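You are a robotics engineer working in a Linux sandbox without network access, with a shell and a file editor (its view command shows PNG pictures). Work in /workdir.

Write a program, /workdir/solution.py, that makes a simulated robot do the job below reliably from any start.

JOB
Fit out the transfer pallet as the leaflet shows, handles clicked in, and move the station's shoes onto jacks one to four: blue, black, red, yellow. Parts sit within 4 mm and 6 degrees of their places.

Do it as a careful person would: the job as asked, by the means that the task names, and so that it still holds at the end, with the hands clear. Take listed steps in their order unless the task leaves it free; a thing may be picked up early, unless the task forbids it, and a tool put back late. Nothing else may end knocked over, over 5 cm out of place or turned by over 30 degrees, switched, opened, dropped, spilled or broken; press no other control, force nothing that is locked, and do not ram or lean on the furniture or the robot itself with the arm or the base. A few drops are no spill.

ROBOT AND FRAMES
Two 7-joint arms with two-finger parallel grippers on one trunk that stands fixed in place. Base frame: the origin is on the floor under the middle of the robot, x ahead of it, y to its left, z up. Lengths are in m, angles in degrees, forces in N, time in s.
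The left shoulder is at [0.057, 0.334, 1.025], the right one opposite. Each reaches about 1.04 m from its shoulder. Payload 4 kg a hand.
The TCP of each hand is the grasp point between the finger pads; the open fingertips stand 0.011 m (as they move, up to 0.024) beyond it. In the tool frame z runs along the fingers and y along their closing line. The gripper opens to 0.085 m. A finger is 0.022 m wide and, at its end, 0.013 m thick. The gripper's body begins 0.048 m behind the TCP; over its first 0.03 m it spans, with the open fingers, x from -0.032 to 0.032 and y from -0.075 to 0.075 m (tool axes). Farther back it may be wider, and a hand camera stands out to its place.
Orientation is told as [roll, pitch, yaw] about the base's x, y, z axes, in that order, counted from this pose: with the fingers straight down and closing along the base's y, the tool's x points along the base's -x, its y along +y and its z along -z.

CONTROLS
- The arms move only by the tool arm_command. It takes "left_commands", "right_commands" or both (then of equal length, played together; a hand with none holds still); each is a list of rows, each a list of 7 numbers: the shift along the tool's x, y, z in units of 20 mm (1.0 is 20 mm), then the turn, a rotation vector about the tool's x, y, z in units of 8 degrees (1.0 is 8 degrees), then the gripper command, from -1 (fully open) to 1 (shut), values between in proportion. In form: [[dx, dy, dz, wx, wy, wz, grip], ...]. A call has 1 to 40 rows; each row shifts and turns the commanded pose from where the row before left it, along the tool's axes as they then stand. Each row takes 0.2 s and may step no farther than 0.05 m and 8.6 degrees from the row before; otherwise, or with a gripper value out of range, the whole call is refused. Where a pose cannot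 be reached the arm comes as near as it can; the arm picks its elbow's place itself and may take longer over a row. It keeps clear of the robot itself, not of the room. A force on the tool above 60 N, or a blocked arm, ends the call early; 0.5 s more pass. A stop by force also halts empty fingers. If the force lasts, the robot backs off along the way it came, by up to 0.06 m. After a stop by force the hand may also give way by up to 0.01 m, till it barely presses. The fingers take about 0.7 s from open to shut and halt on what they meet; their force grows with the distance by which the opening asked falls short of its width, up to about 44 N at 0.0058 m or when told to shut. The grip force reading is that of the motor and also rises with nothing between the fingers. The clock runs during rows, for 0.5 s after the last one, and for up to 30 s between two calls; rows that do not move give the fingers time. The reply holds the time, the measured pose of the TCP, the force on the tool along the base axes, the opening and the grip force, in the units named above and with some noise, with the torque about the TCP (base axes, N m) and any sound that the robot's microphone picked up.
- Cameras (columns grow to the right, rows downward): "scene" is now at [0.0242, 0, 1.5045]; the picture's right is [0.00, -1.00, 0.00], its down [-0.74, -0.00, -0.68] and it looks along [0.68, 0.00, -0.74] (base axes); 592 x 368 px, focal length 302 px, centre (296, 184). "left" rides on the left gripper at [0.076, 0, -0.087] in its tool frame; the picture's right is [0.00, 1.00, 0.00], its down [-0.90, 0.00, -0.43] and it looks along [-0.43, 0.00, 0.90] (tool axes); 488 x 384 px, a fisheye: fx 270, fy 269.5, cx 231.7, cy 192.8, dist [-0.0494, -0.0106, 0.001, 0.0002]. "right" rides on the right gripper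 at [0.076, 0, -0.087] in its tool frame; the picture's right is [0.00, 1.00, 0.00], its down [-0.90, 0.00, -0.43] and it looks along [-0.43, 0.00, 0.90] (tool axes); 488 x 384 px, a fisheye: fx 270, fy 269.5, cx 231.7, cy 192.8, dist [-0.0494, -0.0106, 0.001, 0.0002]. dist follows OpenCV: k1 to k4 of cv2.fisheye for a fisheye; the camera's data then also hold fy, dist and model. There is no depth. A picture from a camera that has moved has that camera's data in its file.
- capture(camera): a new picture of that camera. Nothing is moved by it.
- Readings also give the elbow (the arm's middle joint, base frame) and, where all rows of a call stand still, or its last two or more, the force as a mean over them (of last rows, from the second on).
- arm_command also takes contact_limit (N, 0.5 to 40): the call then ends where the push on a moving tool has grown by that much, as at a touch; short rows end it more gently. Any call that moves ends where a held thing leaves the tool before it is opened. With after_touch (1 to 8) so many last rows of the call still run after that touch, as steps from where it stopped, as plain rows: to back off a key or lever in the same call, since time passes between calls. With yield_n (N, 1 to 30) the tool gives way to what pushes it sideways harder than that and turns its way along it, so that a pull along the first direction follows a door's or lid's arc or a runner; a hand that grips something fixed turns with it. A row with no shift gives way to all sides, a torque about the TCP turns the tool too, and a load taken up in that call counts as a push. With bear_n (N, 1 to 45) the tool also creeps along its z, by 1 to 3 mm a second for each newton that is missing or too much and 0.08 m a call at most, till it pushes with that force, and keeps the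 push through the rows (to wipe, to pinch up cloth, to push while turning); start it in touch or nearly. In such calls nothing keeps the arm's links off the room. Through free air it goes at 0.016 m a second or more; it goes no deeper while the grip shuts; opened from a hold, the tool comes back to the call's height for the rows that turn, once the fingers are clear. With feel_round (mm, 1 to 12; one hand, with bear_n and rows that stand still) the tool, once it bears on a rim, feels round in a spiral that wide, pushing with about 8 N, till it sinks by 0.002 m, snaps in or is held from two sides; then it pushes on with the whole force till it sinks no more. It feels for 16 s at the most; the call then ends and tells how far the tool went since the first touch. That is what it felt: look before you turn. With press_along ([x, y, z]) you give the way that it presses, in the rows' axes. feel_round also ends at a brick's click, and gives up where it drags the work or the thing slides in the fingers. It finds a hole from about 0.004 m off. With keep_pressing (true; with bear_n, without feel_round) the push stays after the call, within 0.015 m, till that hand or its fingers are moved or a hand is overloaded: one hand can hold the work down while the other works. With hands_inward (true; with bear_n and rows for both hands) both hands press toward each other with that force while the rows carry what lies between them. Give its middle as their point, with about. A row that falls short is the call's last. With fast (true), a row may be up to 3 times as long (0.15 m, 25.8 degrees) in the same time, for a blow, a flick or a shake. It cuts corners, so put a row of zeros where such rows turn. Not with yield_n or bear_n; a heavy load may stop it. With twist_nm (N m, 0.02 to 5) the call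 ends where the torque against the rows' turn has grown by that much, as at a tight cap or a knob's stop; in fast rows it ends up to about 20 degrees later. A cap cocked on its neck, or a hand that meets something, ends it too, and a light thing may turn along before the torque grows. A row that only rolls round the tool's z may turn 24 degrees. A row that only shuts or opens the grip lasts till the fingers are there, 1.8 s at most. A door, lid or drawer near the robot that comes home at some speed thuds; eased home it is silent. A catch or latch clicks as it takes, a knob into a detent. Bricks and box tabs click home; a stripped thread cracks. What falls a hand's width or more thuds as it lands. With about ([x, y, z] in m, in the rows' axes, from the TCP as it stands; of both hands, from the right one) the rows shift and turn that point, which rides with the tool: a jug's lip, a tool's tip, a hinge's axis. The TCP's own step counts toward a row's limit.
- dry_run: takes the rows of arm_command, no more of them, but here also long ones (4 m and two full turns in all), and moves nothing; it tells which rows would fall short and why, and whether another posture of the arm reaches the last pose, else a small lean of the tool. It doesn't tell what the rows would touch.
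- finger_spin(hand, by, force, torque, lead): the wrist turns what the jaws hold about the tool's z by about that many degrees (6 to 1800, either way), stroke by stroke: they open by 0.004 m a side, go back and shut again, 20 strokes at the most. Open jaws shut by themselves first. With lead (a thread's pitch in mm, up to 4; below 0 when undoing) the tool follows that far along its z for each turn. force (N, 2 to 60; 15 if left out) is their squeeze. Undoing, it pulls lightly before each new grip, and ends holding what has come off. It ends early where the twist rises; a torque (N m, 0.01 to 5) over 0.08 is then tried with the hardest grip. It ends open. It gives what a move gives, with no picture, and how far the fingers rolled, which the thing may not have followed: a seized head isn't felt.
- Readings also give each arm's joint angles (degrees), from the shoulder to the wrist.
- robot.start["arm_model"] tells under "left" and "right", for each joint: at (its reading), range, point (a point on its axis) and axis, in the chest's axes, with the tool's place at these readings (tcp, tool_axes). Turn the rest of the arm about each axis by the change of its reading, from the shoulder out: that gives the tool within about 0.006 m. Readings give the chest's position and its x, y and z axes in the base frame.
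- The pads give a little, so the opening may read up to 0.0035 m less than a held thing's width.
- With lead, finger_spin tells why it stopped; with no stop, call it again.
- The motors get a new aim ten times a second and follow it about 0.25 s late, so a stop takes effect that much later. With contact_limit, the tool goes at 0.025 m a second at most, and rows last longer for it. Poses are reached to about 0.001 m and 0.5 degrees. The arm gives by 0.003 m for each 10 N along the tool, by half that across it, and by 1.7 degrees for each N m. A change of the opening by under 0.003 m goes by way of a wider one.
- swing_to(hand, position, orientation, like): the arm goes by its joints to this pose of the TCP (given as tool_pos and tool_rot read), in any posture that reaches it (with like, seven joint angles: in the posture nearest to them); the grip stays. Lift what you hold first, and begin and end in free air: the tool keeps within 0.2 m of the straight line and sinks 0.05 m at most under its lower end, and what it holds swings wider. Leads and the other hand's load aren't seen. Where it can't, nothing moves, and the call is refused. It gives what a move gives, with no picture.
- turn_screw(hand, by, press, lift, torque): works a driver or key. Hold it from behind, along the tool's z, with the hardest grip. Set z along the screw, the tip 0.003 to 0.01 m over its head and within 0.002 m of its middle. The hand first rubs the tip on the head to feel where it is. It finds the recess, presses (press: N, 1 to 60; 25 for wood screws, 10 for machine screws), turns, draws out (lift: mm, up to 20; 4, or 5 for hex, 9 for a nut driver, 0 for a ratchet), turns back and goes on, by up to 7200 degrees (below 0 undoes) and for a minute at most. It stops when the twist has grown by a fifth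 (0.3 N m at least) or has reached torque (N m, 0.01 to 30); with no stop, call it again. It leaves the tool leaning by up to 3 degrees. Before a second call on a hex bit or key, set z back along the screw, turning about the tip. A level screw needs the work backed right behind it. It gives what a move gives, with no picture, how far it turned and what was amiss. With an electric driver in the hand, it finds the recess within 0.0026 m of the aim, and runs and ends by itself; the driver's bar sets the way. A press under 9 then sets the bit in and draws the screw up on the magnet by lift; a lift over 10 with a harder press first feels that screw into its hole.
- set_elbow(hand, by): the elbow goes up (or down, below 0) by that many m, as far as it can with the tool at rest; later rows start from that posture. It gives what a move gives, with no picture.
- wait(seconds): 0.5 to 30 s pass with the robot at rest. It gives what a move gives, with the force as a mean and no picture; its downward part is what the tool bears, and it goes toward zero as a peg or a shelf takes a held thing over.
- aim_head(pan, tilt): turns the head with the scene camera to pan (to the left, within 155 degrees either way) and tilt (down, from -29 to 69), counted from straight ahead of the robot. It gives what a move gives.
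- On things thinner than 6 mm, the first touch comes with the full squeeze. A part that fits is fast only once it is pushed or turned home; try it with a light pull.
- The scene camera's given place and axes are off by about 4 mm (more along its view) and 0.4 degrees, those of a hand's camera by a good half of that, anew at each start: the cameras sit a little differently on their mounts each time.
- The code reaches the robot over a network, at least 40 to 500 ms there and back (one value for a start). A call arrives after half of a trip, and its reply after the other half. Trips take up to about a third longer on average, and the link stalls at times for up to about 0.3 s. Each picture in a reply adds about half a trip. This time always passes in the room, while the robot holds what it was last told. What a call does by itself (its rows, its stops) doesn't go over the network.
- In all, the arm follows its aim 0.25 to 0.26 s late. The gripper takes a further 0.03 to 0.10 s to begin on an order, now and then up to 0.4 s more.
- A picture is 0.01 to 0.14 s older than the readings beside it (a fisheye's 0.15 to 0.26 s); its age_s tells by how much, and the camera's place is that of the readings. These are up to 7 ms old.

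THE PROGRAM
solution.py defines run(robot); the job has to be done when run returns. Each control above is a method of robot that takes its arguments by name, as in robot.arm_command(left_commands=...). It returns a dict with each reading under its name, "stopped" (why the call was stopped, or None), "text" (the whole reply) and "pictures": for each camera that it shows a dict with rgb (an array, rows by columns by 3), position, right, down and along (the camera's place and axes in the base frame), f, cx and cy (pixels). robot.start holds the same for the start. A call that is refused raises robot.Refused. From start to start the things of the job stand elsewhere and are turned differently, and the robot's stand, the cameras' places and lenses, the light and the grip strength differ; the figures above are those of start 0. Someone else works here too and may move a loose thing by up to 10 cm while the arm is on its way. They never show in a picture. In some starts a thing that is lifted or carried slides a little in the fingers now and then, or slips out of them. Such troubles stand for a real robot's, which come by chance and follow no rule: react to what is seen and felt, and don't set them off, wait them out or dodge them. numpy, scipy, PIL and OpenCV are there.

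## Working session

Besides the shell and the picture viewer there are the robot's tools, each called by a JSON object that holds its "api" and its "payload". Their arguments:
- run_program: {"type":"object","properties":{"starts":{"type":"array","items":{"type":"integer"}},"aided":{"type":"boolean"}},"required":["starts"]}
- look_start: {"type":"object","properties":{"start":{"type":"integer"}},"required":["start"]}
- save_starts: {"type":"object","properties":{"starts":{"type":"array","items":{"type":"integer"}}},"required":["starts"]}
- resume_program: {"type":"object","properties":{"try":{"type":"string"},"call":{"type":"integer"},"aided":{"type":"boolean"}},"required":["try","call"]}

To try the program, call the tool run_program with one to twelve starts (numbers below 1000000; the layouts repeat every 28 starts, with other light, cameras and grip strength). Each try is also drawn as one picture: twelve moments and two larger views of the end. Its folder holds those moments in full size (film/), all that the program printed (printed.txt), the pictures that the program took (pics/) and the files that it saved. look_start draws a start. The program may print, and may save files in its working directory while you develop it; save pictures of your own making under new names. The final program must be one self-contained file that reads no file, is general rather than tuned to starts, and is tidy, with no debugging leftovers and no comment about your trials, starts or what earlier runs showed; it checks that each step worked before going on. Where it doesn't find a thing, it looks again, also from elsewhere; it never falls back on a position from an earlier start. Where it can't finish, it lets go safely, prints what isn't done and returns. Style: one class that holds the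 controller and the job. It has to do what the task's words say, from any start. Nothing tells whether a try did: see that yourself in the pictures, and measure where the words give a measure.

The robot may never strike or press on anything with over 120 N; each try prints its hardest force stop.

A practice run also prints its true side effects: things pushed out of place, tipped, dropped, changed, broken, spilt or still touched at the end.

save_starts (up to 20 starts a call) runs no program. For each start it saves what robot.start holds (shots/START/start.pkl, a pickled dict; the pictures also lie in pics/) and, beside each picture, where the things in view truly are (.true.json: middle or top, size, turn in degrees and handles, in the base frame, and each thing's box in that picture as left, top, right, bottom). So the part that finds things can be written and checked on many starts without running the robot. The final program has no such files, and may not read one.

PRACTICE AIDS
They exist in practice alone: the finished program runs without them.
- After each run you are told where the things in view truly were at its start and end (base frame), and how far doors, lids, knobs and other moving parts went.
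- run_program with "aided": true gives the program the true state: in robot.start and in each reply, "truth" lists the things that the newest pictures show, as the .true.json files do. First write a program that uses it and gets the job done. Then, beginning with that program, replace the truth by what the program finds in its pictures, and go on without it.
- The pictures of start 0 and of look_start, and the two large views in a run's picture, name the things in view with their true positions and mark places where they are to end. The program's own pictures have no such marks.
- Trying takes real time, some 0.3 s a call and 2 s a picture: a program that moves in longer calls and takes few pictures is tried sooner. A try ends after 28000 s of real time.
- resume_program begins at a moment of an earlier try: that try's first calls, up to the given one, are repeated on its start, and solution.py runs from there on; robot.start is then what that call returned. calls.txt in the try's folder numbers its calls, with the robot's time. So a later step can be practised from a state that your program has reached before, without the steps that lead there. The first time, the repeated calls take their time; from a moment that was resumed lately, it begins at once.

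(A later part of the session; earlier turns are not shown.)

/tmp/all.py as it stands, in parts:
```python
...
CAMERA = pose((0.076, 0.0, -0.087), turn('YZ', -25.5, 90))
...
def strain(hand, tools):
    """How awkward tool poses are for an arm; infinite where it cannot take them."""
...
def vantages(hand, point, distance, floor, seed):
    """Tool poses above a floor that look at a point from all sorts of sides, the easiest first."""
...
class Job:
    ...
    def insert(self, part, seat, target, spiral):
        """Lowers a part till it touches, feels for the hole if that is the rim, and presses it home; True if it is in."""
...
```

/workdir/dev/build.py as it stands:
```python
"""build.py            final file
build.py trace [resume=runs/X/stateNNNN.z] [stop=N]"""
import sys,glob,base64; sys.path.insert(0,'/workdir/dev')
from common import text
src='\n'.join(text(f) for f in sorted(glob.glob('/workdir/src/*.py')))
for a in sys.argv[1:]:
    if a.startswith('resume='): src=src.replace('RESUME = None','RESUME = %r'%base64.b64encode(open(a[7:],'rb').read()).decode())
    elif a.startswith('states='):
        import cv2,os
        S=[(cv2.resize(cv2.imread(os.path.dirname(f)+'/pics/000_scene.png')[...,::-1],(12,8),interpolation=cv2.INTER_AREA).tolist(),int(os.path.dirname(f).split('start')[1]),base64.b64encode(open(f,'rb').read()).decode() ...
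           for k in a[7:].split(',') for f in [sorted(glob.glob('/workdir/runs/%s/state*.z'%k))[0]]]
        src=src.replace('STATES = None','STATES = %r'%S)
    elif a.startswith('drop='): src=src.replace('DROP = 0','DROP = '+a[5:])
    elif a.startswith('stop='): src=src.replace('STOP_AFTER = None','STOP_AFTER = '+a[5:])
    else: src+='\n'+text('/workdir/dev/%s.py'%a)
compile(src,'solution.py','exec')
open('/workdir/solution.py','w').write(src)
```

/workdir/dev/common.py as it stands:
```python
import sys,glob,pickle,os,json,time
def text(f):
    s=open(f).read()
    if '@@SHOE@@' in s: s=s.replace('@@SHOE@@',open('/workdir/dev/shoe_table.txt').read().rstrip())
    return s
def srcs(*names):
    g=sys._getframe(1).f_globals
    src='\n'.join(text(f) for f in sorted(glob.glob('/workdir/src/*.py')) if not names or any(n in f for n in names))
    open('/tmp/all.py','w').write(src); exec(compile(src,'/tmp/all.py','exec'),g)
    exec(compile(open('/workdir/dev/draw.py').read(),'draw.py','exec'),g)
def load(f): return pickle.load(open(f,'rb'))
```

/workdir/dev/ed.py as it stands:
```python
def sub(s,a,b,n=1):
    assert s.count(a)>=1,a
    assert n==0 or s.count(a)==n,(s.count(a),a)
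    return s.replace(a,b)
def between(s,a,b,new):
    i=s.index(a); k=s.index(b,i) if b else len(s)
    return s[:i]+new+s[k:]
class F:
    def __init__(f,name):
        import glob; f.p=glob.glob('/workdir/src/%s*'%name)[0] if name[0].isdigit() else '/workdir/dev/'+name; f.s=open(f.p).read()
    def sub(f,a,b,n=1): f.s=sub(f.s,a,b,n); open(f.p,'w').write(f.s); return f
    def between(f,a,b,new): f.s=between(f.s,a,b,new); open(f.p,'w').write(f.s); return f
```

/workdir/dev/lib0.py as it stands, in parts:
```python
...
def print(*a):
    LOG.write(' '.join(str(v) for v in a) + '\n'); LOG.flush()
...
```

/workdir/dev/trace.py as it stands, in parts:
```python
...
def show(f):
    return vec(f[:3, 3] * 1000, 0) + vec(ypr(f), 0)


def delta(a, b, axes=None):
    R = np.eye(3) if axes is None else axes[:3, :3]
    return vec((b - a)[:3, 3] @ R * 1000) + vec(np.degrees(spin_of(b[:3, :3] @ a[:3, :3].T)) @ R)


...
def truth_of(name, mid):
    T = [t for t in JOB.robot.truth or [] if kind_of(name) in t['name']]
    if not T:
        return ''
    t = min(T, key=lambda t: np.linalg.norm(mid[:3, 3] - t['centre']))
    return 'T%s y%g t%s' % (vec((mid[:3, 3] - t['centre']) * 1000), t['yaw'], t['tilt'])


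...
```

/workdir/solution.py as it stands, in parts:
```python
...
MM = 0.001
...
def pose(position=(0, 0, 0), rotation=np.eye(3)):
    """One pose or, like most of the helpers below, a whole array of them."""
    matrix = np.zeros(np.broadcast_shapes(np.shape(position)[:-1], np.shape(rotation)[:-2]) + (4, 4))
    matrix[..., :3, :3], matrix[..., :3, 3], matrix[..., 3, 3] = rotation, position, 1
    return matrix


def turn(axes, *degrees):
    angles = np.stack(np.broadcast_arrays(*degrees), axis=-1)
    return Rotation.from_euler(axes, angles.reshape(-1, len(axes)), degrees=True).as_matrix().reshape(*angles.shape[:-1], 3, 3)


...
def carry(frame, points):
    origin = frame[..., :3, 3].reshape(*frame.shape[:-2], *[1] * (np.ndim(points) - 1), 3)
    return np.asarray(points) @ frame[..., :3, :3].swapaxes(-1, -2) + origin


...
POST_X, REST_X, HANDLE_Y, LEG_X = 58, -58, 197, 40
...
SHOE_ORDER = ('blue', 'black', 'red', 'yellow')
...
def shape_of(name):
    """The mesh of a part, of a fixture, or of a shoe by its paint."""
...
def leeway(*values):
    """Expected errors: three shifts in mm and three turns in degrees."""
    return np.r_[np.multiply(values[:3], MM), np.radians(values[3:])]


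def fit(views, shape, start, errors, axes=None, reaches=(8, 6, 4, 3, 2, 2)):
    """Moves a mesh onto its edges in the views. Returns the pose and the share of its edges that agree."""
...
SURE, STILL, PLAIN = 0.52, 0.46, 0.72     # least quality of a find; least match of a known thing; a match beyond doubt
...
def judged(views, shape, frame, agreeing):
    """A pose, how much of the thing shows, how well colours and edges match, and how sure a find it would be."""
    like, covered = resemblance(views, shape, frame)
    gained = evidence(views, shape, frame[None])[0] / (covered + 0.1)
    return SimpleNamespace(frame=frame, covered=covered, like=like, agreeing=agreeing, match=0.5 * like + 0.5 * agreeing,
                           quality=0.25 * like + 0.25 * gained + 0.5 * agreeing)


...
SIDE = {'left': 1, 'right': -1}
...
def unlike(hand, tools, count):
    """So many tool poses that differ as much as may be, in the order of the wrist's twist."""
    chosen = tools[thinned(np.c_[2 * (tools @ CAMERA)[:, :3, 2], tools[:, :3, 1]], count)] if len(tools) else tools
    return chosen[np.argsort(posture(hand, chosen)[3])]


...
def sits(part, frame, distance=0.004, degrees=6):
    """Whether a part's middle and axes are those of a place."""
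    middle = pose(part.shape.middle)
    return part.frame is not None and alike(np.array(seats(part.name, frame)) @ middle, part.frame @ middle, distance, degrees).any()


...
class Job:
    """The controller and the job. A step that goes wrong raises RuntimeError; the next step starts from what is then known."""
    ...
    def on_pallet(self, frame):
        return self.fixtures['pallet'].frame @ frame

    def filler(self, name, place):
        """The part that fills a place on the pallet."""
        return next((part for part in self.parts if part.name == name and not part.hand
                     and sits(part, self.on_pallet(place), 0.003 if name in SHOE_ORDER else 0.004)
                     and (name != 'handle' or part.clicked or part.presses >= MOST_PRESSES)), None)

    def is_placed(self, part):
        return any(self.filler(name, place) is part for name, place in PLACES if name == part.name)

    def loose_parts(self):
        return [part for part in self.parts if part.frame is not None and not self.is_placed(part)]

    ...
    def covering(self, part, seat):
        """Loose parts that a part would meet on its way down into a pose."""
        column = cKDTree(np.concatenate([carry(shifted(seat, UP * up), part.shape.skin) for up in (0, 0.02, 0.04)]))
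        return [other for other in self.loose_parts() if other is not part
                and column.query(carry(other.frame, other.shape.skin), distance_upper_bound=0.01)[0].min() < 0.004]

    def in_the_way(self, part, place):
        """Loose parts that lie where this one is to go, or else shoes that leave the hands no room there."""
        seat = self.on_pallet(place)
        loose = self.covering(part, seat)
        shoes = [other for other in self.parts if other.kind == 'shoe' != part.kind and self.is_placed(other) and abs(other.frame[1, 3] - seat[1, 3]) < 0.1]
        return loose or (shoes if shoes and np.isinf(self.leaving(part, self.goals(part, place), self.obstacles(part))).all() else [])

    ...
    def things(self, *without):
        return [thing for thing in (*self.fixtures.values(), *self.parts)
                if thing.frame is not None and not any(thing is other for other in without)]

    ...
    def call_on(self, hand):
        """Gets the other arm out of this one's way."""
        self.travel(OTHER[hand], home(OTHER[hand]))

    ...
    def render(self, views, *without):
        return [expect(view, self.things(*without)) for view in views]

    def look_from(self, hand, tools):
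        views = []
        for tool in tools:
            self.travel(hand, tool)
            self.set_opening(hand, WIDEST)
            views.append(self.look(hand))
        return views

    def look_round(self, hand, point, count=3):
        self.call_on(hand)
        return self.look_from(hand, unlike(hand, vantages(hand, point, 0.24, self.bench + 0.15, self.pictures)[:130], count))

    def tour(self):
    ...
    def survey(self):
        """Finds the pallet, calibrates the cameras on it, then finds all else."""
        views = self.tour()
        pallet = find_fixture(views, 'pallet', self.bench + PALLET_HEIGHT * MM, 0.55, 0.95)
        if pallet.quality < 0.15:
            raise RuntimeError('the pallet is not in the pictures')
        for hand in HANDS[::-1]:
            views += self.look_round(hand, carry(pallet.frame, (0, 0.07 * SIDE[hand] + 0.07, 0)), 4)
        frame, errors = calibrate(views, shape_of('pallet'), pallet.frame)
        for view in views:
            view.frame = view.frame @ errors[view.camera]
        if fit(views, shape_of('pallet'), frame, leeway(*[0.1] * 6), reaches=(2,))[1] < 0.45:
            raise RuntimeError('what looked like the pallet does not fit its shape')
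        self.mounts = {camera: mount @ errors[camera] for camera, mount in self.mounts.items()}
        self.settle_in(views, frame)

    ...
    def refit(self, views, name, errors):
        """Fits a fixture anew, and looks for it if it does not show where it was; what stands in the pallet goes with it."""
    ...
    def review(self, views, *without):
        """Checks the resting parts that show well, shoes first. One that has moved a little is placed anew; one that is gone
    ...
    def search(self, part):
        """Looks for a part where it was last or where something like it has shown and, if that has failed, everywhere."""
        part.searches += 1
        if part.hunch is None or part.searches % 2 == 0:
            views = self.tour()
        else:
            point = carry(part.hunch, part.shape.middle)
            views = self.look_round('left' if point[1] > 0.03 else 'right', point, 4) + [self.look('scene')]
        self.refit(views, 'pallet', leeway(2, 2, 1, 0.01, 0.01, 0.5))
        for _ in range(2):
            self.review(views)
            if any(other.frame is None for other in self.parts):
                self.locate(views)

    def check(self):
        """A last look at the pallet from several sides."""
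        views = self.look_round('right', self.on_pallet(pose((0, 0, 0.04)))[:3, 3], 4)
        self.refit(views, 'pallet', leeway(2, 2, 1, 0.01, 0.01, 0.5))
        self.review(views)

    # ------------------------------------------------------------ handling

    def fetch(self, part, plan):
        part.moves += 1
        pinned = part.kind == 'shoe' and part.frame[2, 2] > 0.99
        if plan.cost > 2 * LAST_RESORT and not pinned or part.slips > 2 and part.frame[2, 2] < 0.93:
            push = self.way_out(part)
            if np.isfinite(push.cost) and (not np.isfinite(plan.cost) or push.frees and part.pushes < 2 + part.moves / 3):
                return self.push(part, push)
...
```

```bash
cd /workdir; cat > dev/t71.py <<'E'
import sys; sys.path.insert(0,'/workdir/dev')
from replay import *
for y0 in (-0.245,-0.195):
  for hand,dy in (('right',-0.04),('left',0.06)):
    for seed in range(3):
        p=np.array([0.702,y0+dy,0.80])
        T=vantages(hand,p,0.24,0.74+0.13,seed)
        C=T@CAMERA
        el=np.degrees(np.arcsin(-C[:,2,2])); az=np.degrees(np.arctan2(C[:,1,2],C[:,0,2]))
        k=np.argsort(-C[:,0,2])[:5]
        print(y0,hand,len(T),[(int(el[i]),int(az[i]),round(float(strain(hand,T[i])),1),round(float(np.linalg.norm(C[i,:3,3]-p)),2)) for i in k])
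        k=np.argsort(el)[:5]
        print('      low',[(int(el[i]),int(az[i]),round(float(strain(hand,T[i])),1),round(float(np.linalg.norm(C[i,:3,3]-p)),2)) for i in k])
E
python3 dev/t71.py; awk '{ if (match($0,/#[0-9]+/)) n=substr($0,RSTART+1,RLENGTH-1)+0; if (n>=330 && n<=352) print }' runs/022_start165/log.txt | cut -c1-200
```

```text
-0.245 right 452 [(29, 0, 1.8, 0.33), (26, 14, 1.5, 0.35), (23, 20, 1.1, 0.39), (18, -31, 0.6, 0.46), (35, 0, 2.1, 0.32)]
      low [(16, 46, 1.6, 0.52), (17, -66, 0.1, 0.49), (18, 88, 1.1, 0.47), (18, 43, 0.9, 0.46), (18, -31, 0.6, 0.46)]
-0.245 right 463 [(31, 4, 2.2, 0.33), (34, 3, 1.7, 0.29), (26, -22, 0.7, 0.38), (25, 25, 0.9, 0.41), (35, 0, 2.3, 0.34)]
      low [(15, 77, 0.4, 0.55), (17, -44, 1.0, 0.5), (19, 70, 0.2, 0.47), (19, -81, 0.8, 0.44), (20, 79, 0.1, 0.42)]
-0.245 right 434 [(31, 4, 2.0, 0.32), (31, 3, 1.8, 0.3), (34, -4, 1.5, 0.31), (25, 25, 0.9, 0.41), (21, -29, 0.6, 0.43)]
      low [(19, 63, 0.3, 0.47), (20, -85, 1.1, 0.42), (21, -29, 0.6, 0.43), (23, -60, 0.4, 0.41), (23, 82, 0.1, 0.41)]
-0.245 left 234 [(16, 3, 1.4, 0.52), (18, 0, 1.9, 0.46), (23, 17, 0.6, 0.44), (23, -22, 1.0, 0.39), (35, 13, 0.9, 0.32)]
      low [(16, 3, 1.4, 0.52), (17, -109, 0.5, 0.49), (18, 0, 1.9, 0.46), (18, -74, 0.9, 0.46), (21, -77, 2.1, 0.43)]
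-0.245 left 227 [(22, 0, 2.0, 0.43), (26, -5, 1.1, 0.35), (24, 17, 0.6, 0.41), (25, -17, 1.1, 0.41), (30, 7, 0.8, 0.32)]
      low [(17, -87, 0.7, 0.5), (19, 26, 0.3, 0.47), (20, 36, 0.6, 0.42), (21, -38, 1.9, 0.4), (22, -104, 0.2, 0.4)]
-0.245 left 231 [(19, 20, 0.4, 0.47), (29, 8, 1.3, 0.4), (25, -18, 1.1, 0.41), (30, -21, 1.3, 0.39), (36, 10, 1.2, 0.33)]
      low [(19, 20, 0.4, 0.47), (21, -72, 0.9, 0.43), (23, -103, 0.4, 0.41), (25, -91, 0.8, 0.39), (25, -18, 1.1, 0.41)]
-0.195 right 454 [(29, 4, 1.8, 0.33), (26, 19, 1.5, 0.35), (18, -26, 0.6, 0.46), (23, 24, 1.1, 0.39), (35, 4, 2.1, 0.32)]
      low [(16, 50, 1.6, 0.52), (17, -61, 0.1, 0.49), (18, 92, 1.2, 0.47), (18, 48, 0.9, 0.46), (18, -26, 0.6, 0.46)]
-0.195 right 462 [(26, -18, 0.7, 0.38), (31, 9, 2.2, 0.33), (27, -21, 0.7, 0.34), (34, 7, 1.7, 0.29), (35, 3, 2.3, 0.34)]
      low [(15, 81, 0.4, 0.55), (17, -40, 1.0, 0.5), (19, 74, 0.2, 0.47), (19, -77, 0.9, 0.44), (20, 83, 0.1, 0.42)]
-0.195 right 437 [(31, 7, 1.7, 0.3), (31, 8, 2.0, 0.32), (21, -25, 0.6, 0.43), (27, -20, 0.7, 0.36), (34, 0, 1.5, 0.31)]
      low [(19, 68, 0.3, 0.47), (20, -80, 1.2, 0.42), (21, -25, 0.6, 0.43), (23, -55, 0.4, 0.41), (23, 86, 0.1, 0.41)]
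-0.195 left 273 [(16, 5, 1.5, 0.52), (18, 3, 1.4, 0.46), (23, 20, 0.6, 0.44), (23, -20, 0.9, 0.39), (26, -25, 1.0, 0.35)]
      low [(16, 5, 1.5, 0.52), (17, -106, 0.2, 0.49), (18, 3, 1.4, 0.46), (18, -71, 0.8, 0.46), (21, -74, 1.5, 0.43)]
-0.195 left 278 [(22, 2, 1.4, 0.43), (26, -2, 0.9, 0.35), (25, -15, 1.0, 0.41), (24, 20, 0.6, 0.41), (30, 10, 0.9, 0.32)]
      low [(17, -84, 0.8, 0.5), (19, 29, 0.3, 0.47), (20, 38, 0.2, 0.42), (21, -35, 2.0, 0.4), (22, -101, 0.3, 0.4)]
-0.195 left 261 [(25, -15, 1.0, 0.41), (19, 23, 0.4, 0.47), (29, 11, 1.4, 0.4), (31, -9, 1.0, 0.33), (30, -18, 1.3, 0.39)]
      low [(19, 23, 0.4, 0.47), (21, -70, 0.8, 0.43), (23, -100, 0.4, 0.41), (23, 42, 0.6, 0.41), (24, 43, 1.0, 0.42)]
    #336 attach -> grip force 27.4 width 42.8 bar 0.49 (3s)
    follow blue pic 339 m0.62 l0.64 c0.4 pads [0.6 0 0.7][0.1 1.1 -0.1] 
    #339 sight_load -> hold vs grip [-1.2 0 0.5][-0.5 0 0.3] T[-1.2 0.9 3.7] y-180 t1 
#339 t664 deliver blue
  #339 t664 set_down cost 0.9 pallet [818 -112 799][0 0 0] tilt 40 az 4 str 0.8
  #340 INJECT [817 58 889][0 0 0]
    follow blue pic 344 m0.31 l0.47 c0.4 pads [0.2 -0.4 1.2][0.1 1.1 -1.1] 
    #344 sight_load -> hold vs grip [-1.2 0 0.5][-0.5 0 0.3] T[-21.2 1 48.8] y178 t61 UNSURE (3s)
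  SETBACK the blue has slid in the fingers
#344 t673 deliver blue
  #344 t673 inspect blue
    track blue pic 349+352+355+357 m0.30 l0.42 c2.4 pads [2.2 9.2 -1][-9.2 17.3 -5.2] 
    track blue pic 349+352+355+357 m0.42 l0.64 c2.4 pads [26.5 -1.5 41.2][0.9 60.3 2.5] 
```

```bash
cd /workdir/dev; python3 - <<'E'
from ed import F
f=F('55')
f.sub('''    def look_round(self, hand, point, count=3):
        self.call_on(hand)
        return self.look_from(hand, unlike(hand, vantages(hand, point, 0.24, self.bench + 0.15, self.pictures)[:130], count))
''','''    def look_round(self, hand, point, count=4, ahead=-1.0):
        """Pictures of a point from several sides; ahead is the least part of the line of sight that lies along x."""
        self.call_on(hand)
        tools = vantages(hand, point, 0.24, self.bench + 0.15, self.pictures)
        return self.look_from(hand, unlike(hand, tools[(tools @ CAMERA)[:, 0, 2] > ahead][:130], count))
''')
f.sub("(0, 0.07 * SIDE[hand] + 0.07, 0)), 4)","(0, 0.07 * SIDE[hand] + 0.07, 0)))")
f.sub("else 'right', point, 4) +","else 'right', point) +")
f.between('    def check(self):','    # ------------------------------------------------------------ handling','''    def check(self):
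        """A last look at the pallet from several sides, and under the toes, where a shoe may keep its rest leaning."""
        middle, front = carry(self.fixtures['pallet'].frame, [(0, 0, 0.04), (REST_X * MM, 0, 0.04)])
        views = self.look_round('right', middle) + self.look_round('right', front, 3, ahead=0.75)
        self.refit(views, 'pallet', leeway(2, 2, 1, 0.01, 0.01, 0.5))
        self.review(views)
        for rest in [part for part in self.parts if part.kind == 'rest' and self.is_placed(part)]:
            seen = judged(views, rest.shape, *fit(self.render(views, rest), rest.shape, rest.frame, leeway(0.7, 0.7, 0.01, 4, 4, 1), rest.frame))
            if seen.match > STILL and not sits(rest, seen.frame, 0.003):
                rest.frame = seen.frame

''')
f=F('50')
f.sub("0.003 if name in SHOE_ORDER else 0.004)","0.004 if name in ('handle', 'post') else 0.003)")
f.sub('''        """Loose parts that a part would meet on its way down into a pose."""''','''        """Loose parts and shoes that a part would meet on its way down into a pose."""''')
f.sub("""        return [other for other in self.loose_parts() if other is not part
                and column""","""        return [other for other in self.things(*self.fixtures.values(), part) if (other.kind == 'shoe' or not self.is_placed(other))
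                and column""")
f.sub('''        """Loose parts that lie where this one is to go, or else shoes that leave the hands no room there."""
        seat = self.on_pallet(place)
        loose = self.covering(part, seat)''','''        """Parts that lie where this one is to go, or else shoes that leave the hands no room there."""
        seat = self.on_pallet(place)
        over = self.covering(part, seat)''')
f.sub("return loose or (shoes","return over or (shoes")
E
cat > lean.py <<'E'

check1, FAKED = Job.check, []


def check(s):
    fit0 = globals()['fit']

    def spy(views, shape, start, errors, axes=None, **k):
        r = fit0(views, shape, start, errors, axes, **k)
        if shape is shape_of('rest') and axes is start:
            j = judged(views, shape, *r)
            mid = pose(shape.middle)
            log('    lean m%.2f c%.1f' % (j.match, j.covered), delta(start @ mid, r[0] @ mid), truth_of('rest', r[0] @ mid))
        return r
    globals()['fit'] = spy
    try:
        check1(s)
    finally:
        globals()['fit'] = fit0
    if not FAKED and s.robot.n < 800:
        rest = [p for p in s.parts if p.kind == 'rest'][LUCK.integers(4)]
        FAKED.append(rest)
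        if rest.frame is not None:
            rest.frame = rest.frame @ pose(rotation=turn('y', LUCK.choice((-4.5, 4.5))))
            log('  FAKE LEAN', show(rest.frame))


Job.check = check
E
cd /workdir; diff -r src dev/src_029; python3 dev/build.py trace lean stop=1500; tail -3 solution.py; grep -n "^def run" solution.py
```

```text
diff -r src/50_job.py dev/src_029/50_job.py
117c117
<                      and sits(part, self.on_pallet(place), 0.004 if name in ('handle', 'post') else 0.003)
---
>                      and sits(part, self.on_pallet(place), 0.003 if name in SHOE_ORDER else 0.004)
147c147
<         """Loose parts and shoes that a part would meet on its way down into a pose."""
---
>         """Loose parts that a part would meet on its way down into a pose."""
149c149
<         return [other for other in self.things(*self.fixtures.values(), part) if (other.kind == 'shoe' or not self.is_placed(other))
---
>         return [other for other in self.loose_parts() if other is not part
153c153
<         """Parts that lie where this one is to go, or else shoes that leave the hands no room there."""
---
>         """Loose parts that lie where this one is to go, or else shoes that leave the hands no room there."""
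155c155
<         over = self.covering(part, seat)
---
>         loose = self.covering(part, seat)
157c157
<         return over or (shoes if shoes and np.isinf(self.leaving(part, self.goals(part, place), self.obstacles(part))).all() else [])
---
>         return loose or (shoes if shoes and np.isinf(self.leaving(part, self.goals(part, place), self.obstacles(part))).all() else [])
diff -r src/55_job.py dev/src_029/55_job.py
172,173c172
<     def look_round(self, hand, point, count=4, ahead=-1.0):
<         """Pictures of a point from several sides; ahead is the least part of the line of sight that lies along x."""
---
>     def look_round(self, hand, point, count=3):
175,176c174
<         tools = vantages(hand, point, 0.24, self.bench + 0.15, self.pictures)
<         return self.look_from(hand, unlike(hand, tools[(tools @ CAMERA)[:, 0, 2] > ahead][:130], count))
---
>         return self.look_from(hand, unlike(hand, vantages(hand, point, 0.24, self.bench + 0.15, self.pictures)[:130], count))
197c195
<             views += self.look_round(hand, carry(pallet.frame, (0, 0.07 * SIDE[hand] + 0.07, 0)))
---
>             views += self.look_round(hand, carry(pallet.frame, (0, 0.07 * SIDE[hand] + 0.07, 0)), 4)
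342c340
<             views = self.look_round('left' if point[1] > 0.03 else 'right', point) + [self.look('scene')]
---
>             views = self.look_round('left' if point[1] > 0.03 else 'right', point, 4) + [self.look('scene')]
350,352c348,349
<         """A last look at the pallet from several sides, and under the toes, where a shoe may keep its rest leaning."""
<         middle, front = carry(self.fixtures['pallet'].frame, [(0, 0, 0.04), (REST_X * MM, 0, 0.04)])
<         views = self.look_round('right', middle) + self.look_round('right', front, 3, ahead=0.75)
---
>         """A last look at the pallet from several sides."""
>         views = self.look_round('right', self.on_pallet(pose((0, 0, 0.04)))[:3, 3], 4)
355,358d351
<         for rest in [part for part in self.parts if part.kind == 'rest' and self.is_placed(part)]:
<             seen = judged(views, rest.shape, *fit(self.render(views, rest), rest.shape, rest.frame, leeway(0.7, 0.7, 0.01, 4, 4, 1), rest.frame))
<             if seen.match > STILL and not sits(rest, seen.frame, 0.003):
<                 rest.frame = seen.frame


Job.check = check
2166:def run(robot):
2399:def run(robot):
```

{"api": "run_program", "payload": {"starts": [242,243,244,245,246,247,248,249], "aided": true}}

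```text
start 242: the program ran to its end; ended at 1590 s after 791 calls; force stops 0; side effects: none; picture: runs/030_start242/film.png
truly, at the start (base frame, m): jack post middle [0.705, 0.417, 0.774], turned 143.0 degrees; toe rest middle [0.643, -0.035, 0.788], turned 98.0 degrees; jack post middle [0.593, 0.23, 0.778], turned -90.0 degrees; toe rest middle [0.558, 0.023, 0.788], turned 99.0 degrees; jack post middle [0.593, 0.16, 0.778], turned -90.0 degrees; toe rest middle [0.551, -0.15, 0.788], turned 64.0 degrees; jack post middle [0.593, 0.09, 0.778], turned -90.0 degrees; toe rest middle [0.618, -0.519, 0.788], turned 124.0 degrees; small lasted shoe middle [0.759, 0.319, 0.828], turned 180.0 degrees; small lasted shoe middle [0.759, 0.231, 0.828], turned 180.0 degrees; small lasted shoe middle [0.759, 0.143, 0.828], turned 180.0 degrees; small lasted shoe middle [0.759, 0.055, 0.828], turned 180.0 degrees; pallet handle middle [0.593, -0.255, 0.774], turned 0.0 degrees; pallet handle middle [0.593, -0.38, 0.774], turned 0.0 degrees; transfer pallet middle [0.76, -0.245, 0.752], turned -90.0 degrees
truly, at the end (base frame, m): jack post middle [0.814, -0.111, 0.784], turned 91.0 degrees; toe rest middle [0.699, -0.201, 0.798], turned 90.0 degrees; toe rest middle [0.699, -0.113, 0.798], turned -89.0 degrees; jack post middle [0.815, -0.287, 0.784], turned -90.0 degrees; toe rest middle [0.699, -0.289, 0.798], turned 91.0 degrees; jack post middle [0.817, -0.375, 0.784], turned 91.0 degrees; toe rest middle [0.7, -0.377, 0.798], turned 91.0 degrees; small lasted shoe middle [0.757, -0.284, 0.841], turned 178.0 degrees; small lasted shoe middle [0.755, -0.11, 0.841], turned -180.0 degrees; small lasted shoe middle [0.758, -0.374, 0.841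], turned 180.0 degrees; small lasted shoe middle [0.755, -0.198, 0.841], turned -179.0 degrees; pallet handle middle [0.755, -0.047, 0.781], turned 91.0 degrees; pallet handle middle [0.76, -0.441, 0.781], turned 91.0 degrees; scrap tray middle [0.645, 0.9, 0.755], turned -90.0 degrees
Setback: the handle has slid in the fingers
Setback: the handle has slid in the fingers
Setback: the post has left the left hand
The pallet is fitted out.

start 243: the program ran to its end; ended at 2099 s after 1041 calls; force stops 0; side effects: none; picture: runs/030_start243/film.png
truly, at the start (base frame, m): jack post middle [0.565, 0.367, 0.774], turned -65.0 degrees; toe rest middle [0.527, -0.012, 0.788], turned -133.0 degrees; jack post middle [0.532, 0.196, 0.774], turned -12.0 degrees; toe rest middle [0.532, -0.061, 0.788], turned -1.0 degrees; jack post middle [0.593, 0.11, 0.778], turned -90.0 degrees; toe rest middle [0.629, -0.089, 0.788], turned -120.0 degrees; jack post middle [0.593, 0.04, 0.778], turned -90.0 degrees; toe rest middle [0.517, -0.302, 0.788], turned 72.0 degrees; small lasted shoe middle [0.734, 0.349, 0.782], turned -48.0 degrees; small lasted shoe middle [0.759, 0.181, 0.828], turned 180.0 degrees; small lasted shoe middle [0.759, 0.093, 0.828], turned 180.0 degrees; small lasted shoe middle [0.759, 0.005, 0.828], turned 180.0 degrees; pallet handle middle [0.593, -0.305, 0.774], turned 0.0 degrees; pallet handle middle [0.593, -0.43, 0.774], turned 0.0 degrees; transfer pallet middle [0.76, -0.295, 0.752], turned -90.0 degrees
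truly, at the end (base frame, m): jack post middle [0.818, -0.163, 0.784], turned -88.0 degrees; toe rest middle [0.702, -0.163, 0.798], turned -90.0 degrees; jack post middle [0.818, -0.251, 0.784], turned -89.0 degrees; toe rest middle [0.702, -0.25, 0.798], turned 90.0 degrees; jack post middle [0.817, -0.339, 0.784], turned -90.0 degrees; toe rest middle [0.702, -0.339, 0.798], turned 90.0 degrees; jack post middle [0.818, -0.426, 0.784], turned -90.0 degrees; toe rest middle [0.702, -0.427, 0.798], turned -90.0 degrees; small lasted shoe middle [0.758, -0.337, 0.841], turned 180.0 degrees; small lasted shoe middle [0.759, -0.162, 0.841], turned -179.0 degrees; small lasted shoe middle [0.759, -0.423, 0.841], turned 179.0 degrees; small lasted shoe middle [0.759, -0.249, 0.841], turned -180.0 degrees; pallet handle middle [0.76, -0.098, 0.781], turned 90.0 degrees; pallet handle middle [0.76, -0.492, 0.781], turned 90.0 degrees; scrap tray middle [0.645, 0.85, 0.755], turned -90.0 degrees
Setback: the blue has left the left hand
Setback: the blue has slid in the fingers
Setback: the blue has slid in the fingers
Setback: the blue has slid in the fingers
Setback: the black has shifted
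Setback: the left hand met something on its way to the red
Setback: something near the blue has moved
The pallet is fitted out.

start 244: the program ran to its end; ended at 1338 s after 646 calls; force stops 0; side effects: none; picture: runs/030_start244/film.png
truly, at the start (base frame, m): jack post middle [0.548, 0.395, 0.774], turned -130.0 degrees; toe rest middle [0.544, -0.142, 0.788], turned 29.0 degrees; jack post middle [0.593, 0.33, 0.778], turned -90.0 degrees; toe rest middle [0.534, 0.07, 0.788], turned 92.0 degrees; jack post middle [0.543, 0.237, 0.774], turned -77.0 degrees; toe rest middle [0.639, -0.131, 0.788], turned 115.0 degrees; jack post middle [0.637, 0.084, 0.774], turned 0.0 degrees; toe rest middle [0.544, -0.25, 0.788], turned 135.0 degrees; small lasted shoe middle [0.759, 0.419, 0.828], turned 180.0 degrees; small lasted shoe middle [0.759, 0.331, 0.828], turned 180.0 degrees; small lasted shoe middle [0.759, 0.243, 0.828], turned 180.0 degrees; small lasted shoe middle [0.759, 0.155, 0.828], turned 180.0 degrees; pallet handle middle [0.593, -0.155, 0.774], turned 0.0 degrees; pallet handle middle [0.593, -0.28, 0.774], turned 0.0 degrees; transfer pallet middle [0.76, -0.145, 0.752], turned -90.0 degrees
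truly, at the end (base frame, m): toe rest middle [0.701, -0.189, 0.798], turned 90.0 degrees; jack post middle [0.818, -0.101, 0.784], turned -90.0 degrees; toe rest middle [0.701, -0.012, 0.799], turned 90.0 degrees; jack post middle [0.818, -0.189, 0.784], turned -90.0 degrees; toe rest middle [0.701, -0.101, 0.798], turned 90.0 degrees; jack post middle [0.818, -0.277, 0.784], turned -91.0 degrees; toe rest middle [0.701, -0.276, 0.798], turned -90.0 degrees; small lasted shoe middle [0.759, -0.188, 0.841], turned -180.0 degrees; small lasted shoe middle [0.759, -0.011, 0.841], turned 180.0 degrees; small lasted shoe middle [0.759, -0.273, 0.841], turned 179.0 degrees; small lasted shoe middle [0.759, -0.098, 0.841], turned 179.0 degrees; pallet handle middle [0.76, 0.052, 0.781], turned 90.0 degrees; pallet handle middle [0.76, -0.342, 0.781], turned -90.0 degrees
Setback: the red has slid in the fingers
Setback: the rest has shifted
The pallet is fitted out.

start 245: the program ran to its end; ended at 1201 s after 614 calls; force stops 0; side effects: none; picture: runs/030_start245/film.png
truly, at the start (base frame, m): jack post middle [0.552, 0.228, 0.774], turned -175.0 degrees; toe rest middle [0.531, 0.058, 0.788], turned -103.0 degrees; jack post middle [0.604, 0.365, 0.774], turned 54.0 degrees; toe rest middle [0.54, -0.189, 0.788], turned 91.0 degrees; jack post middle [0.593, 0.16, 0.778], turned -90.0 degrees; toe rest middle [0.636, -0.037, 0.788], turned 26.0 degrees; jack post middle [0.593, 0.09, 0.778], turned -90.0 degrees; toe rest middle [0.634, -0.324, 0.788], turned 66.0 degrees; small lasted shoe middle [0.726, 0.402, 0.772], turned -171.0 degrees; small lasted shoe middle [0.759, 0.231, 0.828], turned 180.0 degrees; small lasted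 shoe middle [0.759, 0.143, 0.828], turned 180.0 degrees; small lasted shoe middle [0.759, 0.055, 0.828], turned 180.0 degrees; pallet handle middle [0.593, -0.255, 0.774], turned 0.0 degrees; pallet handle middle [0.593, -0.38, 0.774], turned 0.0 degrees
truly, at the end (base frame, m): toe rest middle [0.702, -0.113, 0.798], turned -90.0 degrees; jack post middle [0.818, -0.113, 0.784], turned 90.0 degrees; toe rest middle [0.701, -0.289, 0.798], turned 90.0 degrees; jack post middle [0.818, -0.289, 0.784], turned -90.0 degrees; toe rest middle [0.702, -0.201, 0.798], turned 90.0 degrees; jack post middle [0.818, -0.377, 0.784], turned -90.0 degrees; toe rest middle [0.702, -0.377, 0.798], turned -90.0 degrees; small lasted shoe middle [0.759, -0.287, 0.841], turned 180.0 degrees; small lasted shoe middle [0.759, -0.11, 0.841], turned 179.0 degrees; small lasted shoe middle [0.758, -0.374, 0.841], turned 179.0 degrees; small lasted shoe middle [0.759, -0.198, 0.841], turned 180.0 degrees; pallet handle middle [0.76, -0.048, 0.781], turned -90.0 degrees; pallet handle middle [0.76, -0.442, 0.781], turned -90.0 degrees; scrap tray middle [0.645, 0.9, 0.755], turned -90.0 degrees
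Setback: the rest has shifted
The pallet is fitted out.

start 246: the program ran to its end; ended at 1337 s after 685 calls; force stops 0; side effects: none; picture: runs/030_start246/film.png
truly, at the start (base frame, m): jack post middle [0.637, 0.323, 0.774], turned 109.0 degrees; toe rest middle [0.546, -0.079, 0.788], turned 33.0 degrees; jack post middle [0.548, 0.112, 0.774], turned 111.0 degrees; toe rest middle [0.516, -0.182, 0.788], turned 79.0 degrees; jack post middle [0.555, 0.329, 0.774], turned -74.0 degrees; toe rest middle [0.515, -0.015, 0.788], turned -79.0 degrees; jack post middle [0.593, -0.01, 0.778], turned -90.0 degrees; toe rest middle [0.533, 0.035, 0.788], turned -23.0 degrees; small lasted shoe middle [0.759, 0.364, 0.765], turned 15.0 degrees; small lasted shoe middle [0.759, 0.131, 0.828], turned 180.0 degrees; small lasted shoe middle [0.759, 0.043, 0.828], turned 180.0 degrees; small lasted shoe middle [0.759, -0.045, 0.828], turned 180.0 degrees; pallet handle middle [0.593, -0.355, 0.774], turned 0.0 degrees; pallet handle middle [0.593, -0.48, 0.774], turned 0.0 degrees
truly, at the end (base frame, m): jack post middle [0.818, -0.301, 0.784], turned 90.0 degrees; toe rest middle [0.701, -0.389, 0.798], turned -90.0 degrees; jack post middle [0.818, -0.39, 0.784], turned 90.0 degrees; toe rest middle [0.702, -0.477, 0.798], turned -91.0 degrees; jack post middle [0.818, -0.213, 0.784], turned -91.0 degrees; toe rest middle [0.702, -0.301, 0.798], turned -90.0 degrees; jack post middle [0.818, -0.477, 0.784], turned -90.0 degrees; toe rest middle [0.702, -0.213, 0.798], turned -90.0 degrees; small lasted shoe middle [0.758, -0.388, 0.841], turned 180.0 degrees; small lasted shoe middle [0.76, -0.21, 0.841], turned 179.0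 degrees; small lasted shoe middle [0.759, -0.475, 0.841], turned 179.0 degrees; small lasted shoe middle [0.759, -0.297, 0.841], turned 179.0 degrees; pallet handle middle [0.76, -0.148, 0.781], turned 90.0 degrees; pallet handle middle [0.76, -0.542, 0.781], turned 90.0 degrees; scrap tray middle [0.645, 0.8, 0.755], turned -90.0 degrees
Setback: the right hand did not get where it was sent
Setback: the rest has shifted
Setback: the rest has slid in the fingers
The pallet is fitted out.

start 247: the program ran to its end; ended at 1966 s after 837 calls; force stops 0; side effects: none; picture: runs/030_start247/film.png
truly, at the start (base frame, m): jack post middle [0.566, 0.356, 0.774], turned 116.0 degrees; toe rest middle [0.548, -0.14, 0.788], turned -150.0 degrees; jack post middle [0.593, 0.18, 0.778], turned -90.0 degrees; toe rest middle [0.634, -0.324, 0.788], turned -175.0 degrees; jack post middle [0.636, 0.246, 0.774], turned 90.0 degrees; toe rest middle [0.551, -0.357, 0.788], turned 83.0 degrees; jack post middle [0.551, 0.006, 0.774], turned -22.0 degrees; toe rest middle [0.552, -0.231, 0.788], turned -41.0 degrees; small lasted shoe middle [0.693, 0.365, 0.772], turned -179.0 degrees; small lasted shoe middle [0.759, 0.181, 0.828], turned 180.0 degrees; small lasted shoe middle [0.759, 0.093, 0.828], turned 180.0 degrees; small lasted shoe middle [0.759, 0.005, 0.828], turned 180.0 degrees; pallet handle middle [0.593, -0.305, 0.774], turned 0.0 degrees; pallet handle middle [0.593, -0.43, 0.774], turned 0.0 degrees; transfer pallet middle [0.76, -0.295, 0.752], turned -90.0 degrees
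truly, at the end (base frame, m): jack post middle [0.818, -0.163, 0.784], turned 90.0 degrees; toe rest middle [0.701, -0.163, 0.798], turned -90.0 degrees; jack post middle [0.818, -0.339, 0.784], turned -90.0 degrees; toe rest middle [0.701, -0.34, 0.798], turned 90.0 degrees; toe rest middle [0.702, -0.427, 0.798], turned -90.0 degrees; jack post middle [0.818, -0.427, 0.784], turned -91.0 degrees; toe rest middle [0.702, -0.251, 0.798], turned 90.0 degrees; small lasted shoe middle [0.759, -0.336, 0.841], turned 179.0 degrees; small lasted shoe middle [0.759, -0.16, 0.841], turned 179.0 degrees; small lasted shoe middle [0.759, -0.423, 0.841], turned 178.0 degrees; small lasted shoe middle [0.759, -0.248, 0.841], turned 179.0 degrees; pallet handle middle [0.76, -0.098, 0.781], turned 90.0 degrees; pallet handle middle [0.76, -0.492, 0.781], turned 90.0 degrees; scrap tray middle [0.645, 0.85, 0.755], turned -90.0 degrees
Setback: the red has slid in the fingers
Setback: the red has slid in the fingers
Setback: the red has slid in the fingers
The pallet is fitted out.

start 248: the program ran to its end; ended at 1671 s after 787 calls; force stops 0; side effects: pl shoe red on the floor; picture: runs/030_start248/film.png
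truly, at the start (base frame, m): jack post middle [0.544, 0.06, 0.774], turned -171.0 degrees; toe rest middle [0.547, -0.034, 0.788], turned 13.0 degrees; jack post middle [0.559, 0.467, 0.774], turned -22.0 degrees; toe rest middle [0.634, -0.244, 0.788], turned -25.0 degrees; jack post middle [0.541, 0.222, 0.774], turned -32.0 degrees; toe rest middle [0.551, -0.288, 0.788], turned -141.0 degrees; jack post middle [0.593, 0.14, 0.778], turned -90.0 degrees; toe rest middle [0.527, -0.197, 0.788], turned 5.0 degrees; small lasted shoe middle [0.772, 0.445, 0.772], turned 172.0 degrees; small lasted shoe middle [0.759, 0.281, 0.828], turned 180.0 degrees; small lasted shoe middle [0.759, 0.193, 0.828], turned 180.0 degrees; small lasted shoe middle [0.759, 0.105, 0.828], turned 180.0 degrees; pallet handle middle [0.593, -0.205, 0.774], turned 0.0 degrees; pallet handle middle [0.593, -0.33, 0.774], turned 0.0 degrees; transfer pallet middle [0.76, -0.195, 0.752], turned -90.0 degrees
truly, at the end (base frame, m): jack post middle [0.818, -0.327, 0.784], turned 90.0 degrees; toe rest middle [0.702, -0.063, 0.798], turned 90.0 degrees; toe rest middle [0.702, -0.238, 0.798], turned 90.0 degrees; jack post middle [0.818, -0.151, 0.784], turned -91.0 degrees; toe rest middle [0.702, -0.327, 0.798], turned -90.0 degrees; jack post middle [0.818, -0.239, 0.784], turned -88.0 degrees; toe rest middle [0.703, -0.151, 0.798], turned 91.0 degrees; small lasted shoe middle [0.85, -0.752, 0.043], turned -49.0 degrees; small lasted shoe middle [0.759, -0.06, 0.841], turned 179.0 degrees; small lasted shoe middle [0.759, -0.326, 0.841], turned -180.0 degrees; small lasted shoe middle [0.759, -0.148, 0.841], turned 178.0 degrees; pallet handle middle [0.76, 0.002, 0.781], turned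 90.0 degrees; pallet handle middle [0.76, -0.392, 0.781], turned -90.0 degrees
Setback: the red has slid in the fingers
Setback: the red has left the right hand
Not done: red at -44 mm from the middle

start 249: the program ran to its end; ended at 1083 s after 580 calls; force stops 0; side effects: none; picture: runs/030_start249/film.png
truly, at the start (base frame, m): jack post middle [0.542, 0.26, 0.774], turned -168.0 degrees; toe rest middle [0.629, -0.1, 0.788], turned -126.0 degrees; jack post middle [0.629, 0.439, 0.774], turned 89.0 degrees; toe rest middle [0.636, -0.246, 0.788], turned -21.0 degrees; jack post middle [0.593, 0.16, 0.778], turned -90.0 degrees; toe rest middle [0.535, 0.091, 0.788], turned 95.0 degrees; jack post middle [0.593, 0.09, 0.778], turned -90.0 degrees; toe rest middle [0.523, 0.034, 0.788], turned 16.0 degrees; small lasted shoe middle [0.759, 0.319, 0.828], turned 180.0 degrees; small lasted shoe middle [0.759, 0.231, 0.828], turned 180.0 degrees; small lasted shoe middle [0.759, 0.143, 0.828], turned 180.0 degrees; small lasted shoe middle [0.759, 0.055, 0.828], turned 180.0 degrees; pallet handle middle [0.593, -0.255, 0.774], turned 0.0 degrees; pallet handle middle [0.593, -0.38, 0.774], turned 0.0 degrees
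truly, at the end (base frame, m): toe rest middle [0.702, -0.288, 0.798], turned -90.0 degrees; jack post middle [0.818, -0.113, 0.784], turned -90.0 degrees; toe rest middle [0.702, -0.377, 0.798], turned -89.0 degrees; jack post middle [0.818, -0.289, 0.784], turned -90.0 degrees; toe rest middle [0.703, -0.113, 0.798], turned 90.0 degrees; jack post middle [0.817, -0.377, 0.784], turned -90.0 degrees; toe rest middle [0.702, -0.201, 0.798], turned 91.0 degrees; small lasted shoe middle [0.759, -0.285, 0.841], turned 179.0 degrees; small lasted shoe middle [0.76, -0.111, 0.841], turned 180.0 degrees; small lasted shoe middle [0.759, -0.374, 0.841], turned 179.0 degrees; small lasted shoe middle [0.759, -0.2, 0.841], turned -179.0 degrees; pallet handle middle [0.76, -0.048, 0.781], turned -90.0 degrees; pallet handle middle [0.76, -0.442, 0.781], turned 90.0 degrees; scrap tray middle [0.645, 0.9, 0.755], turned -90.0 degrees
The pallet is fitted out.
```

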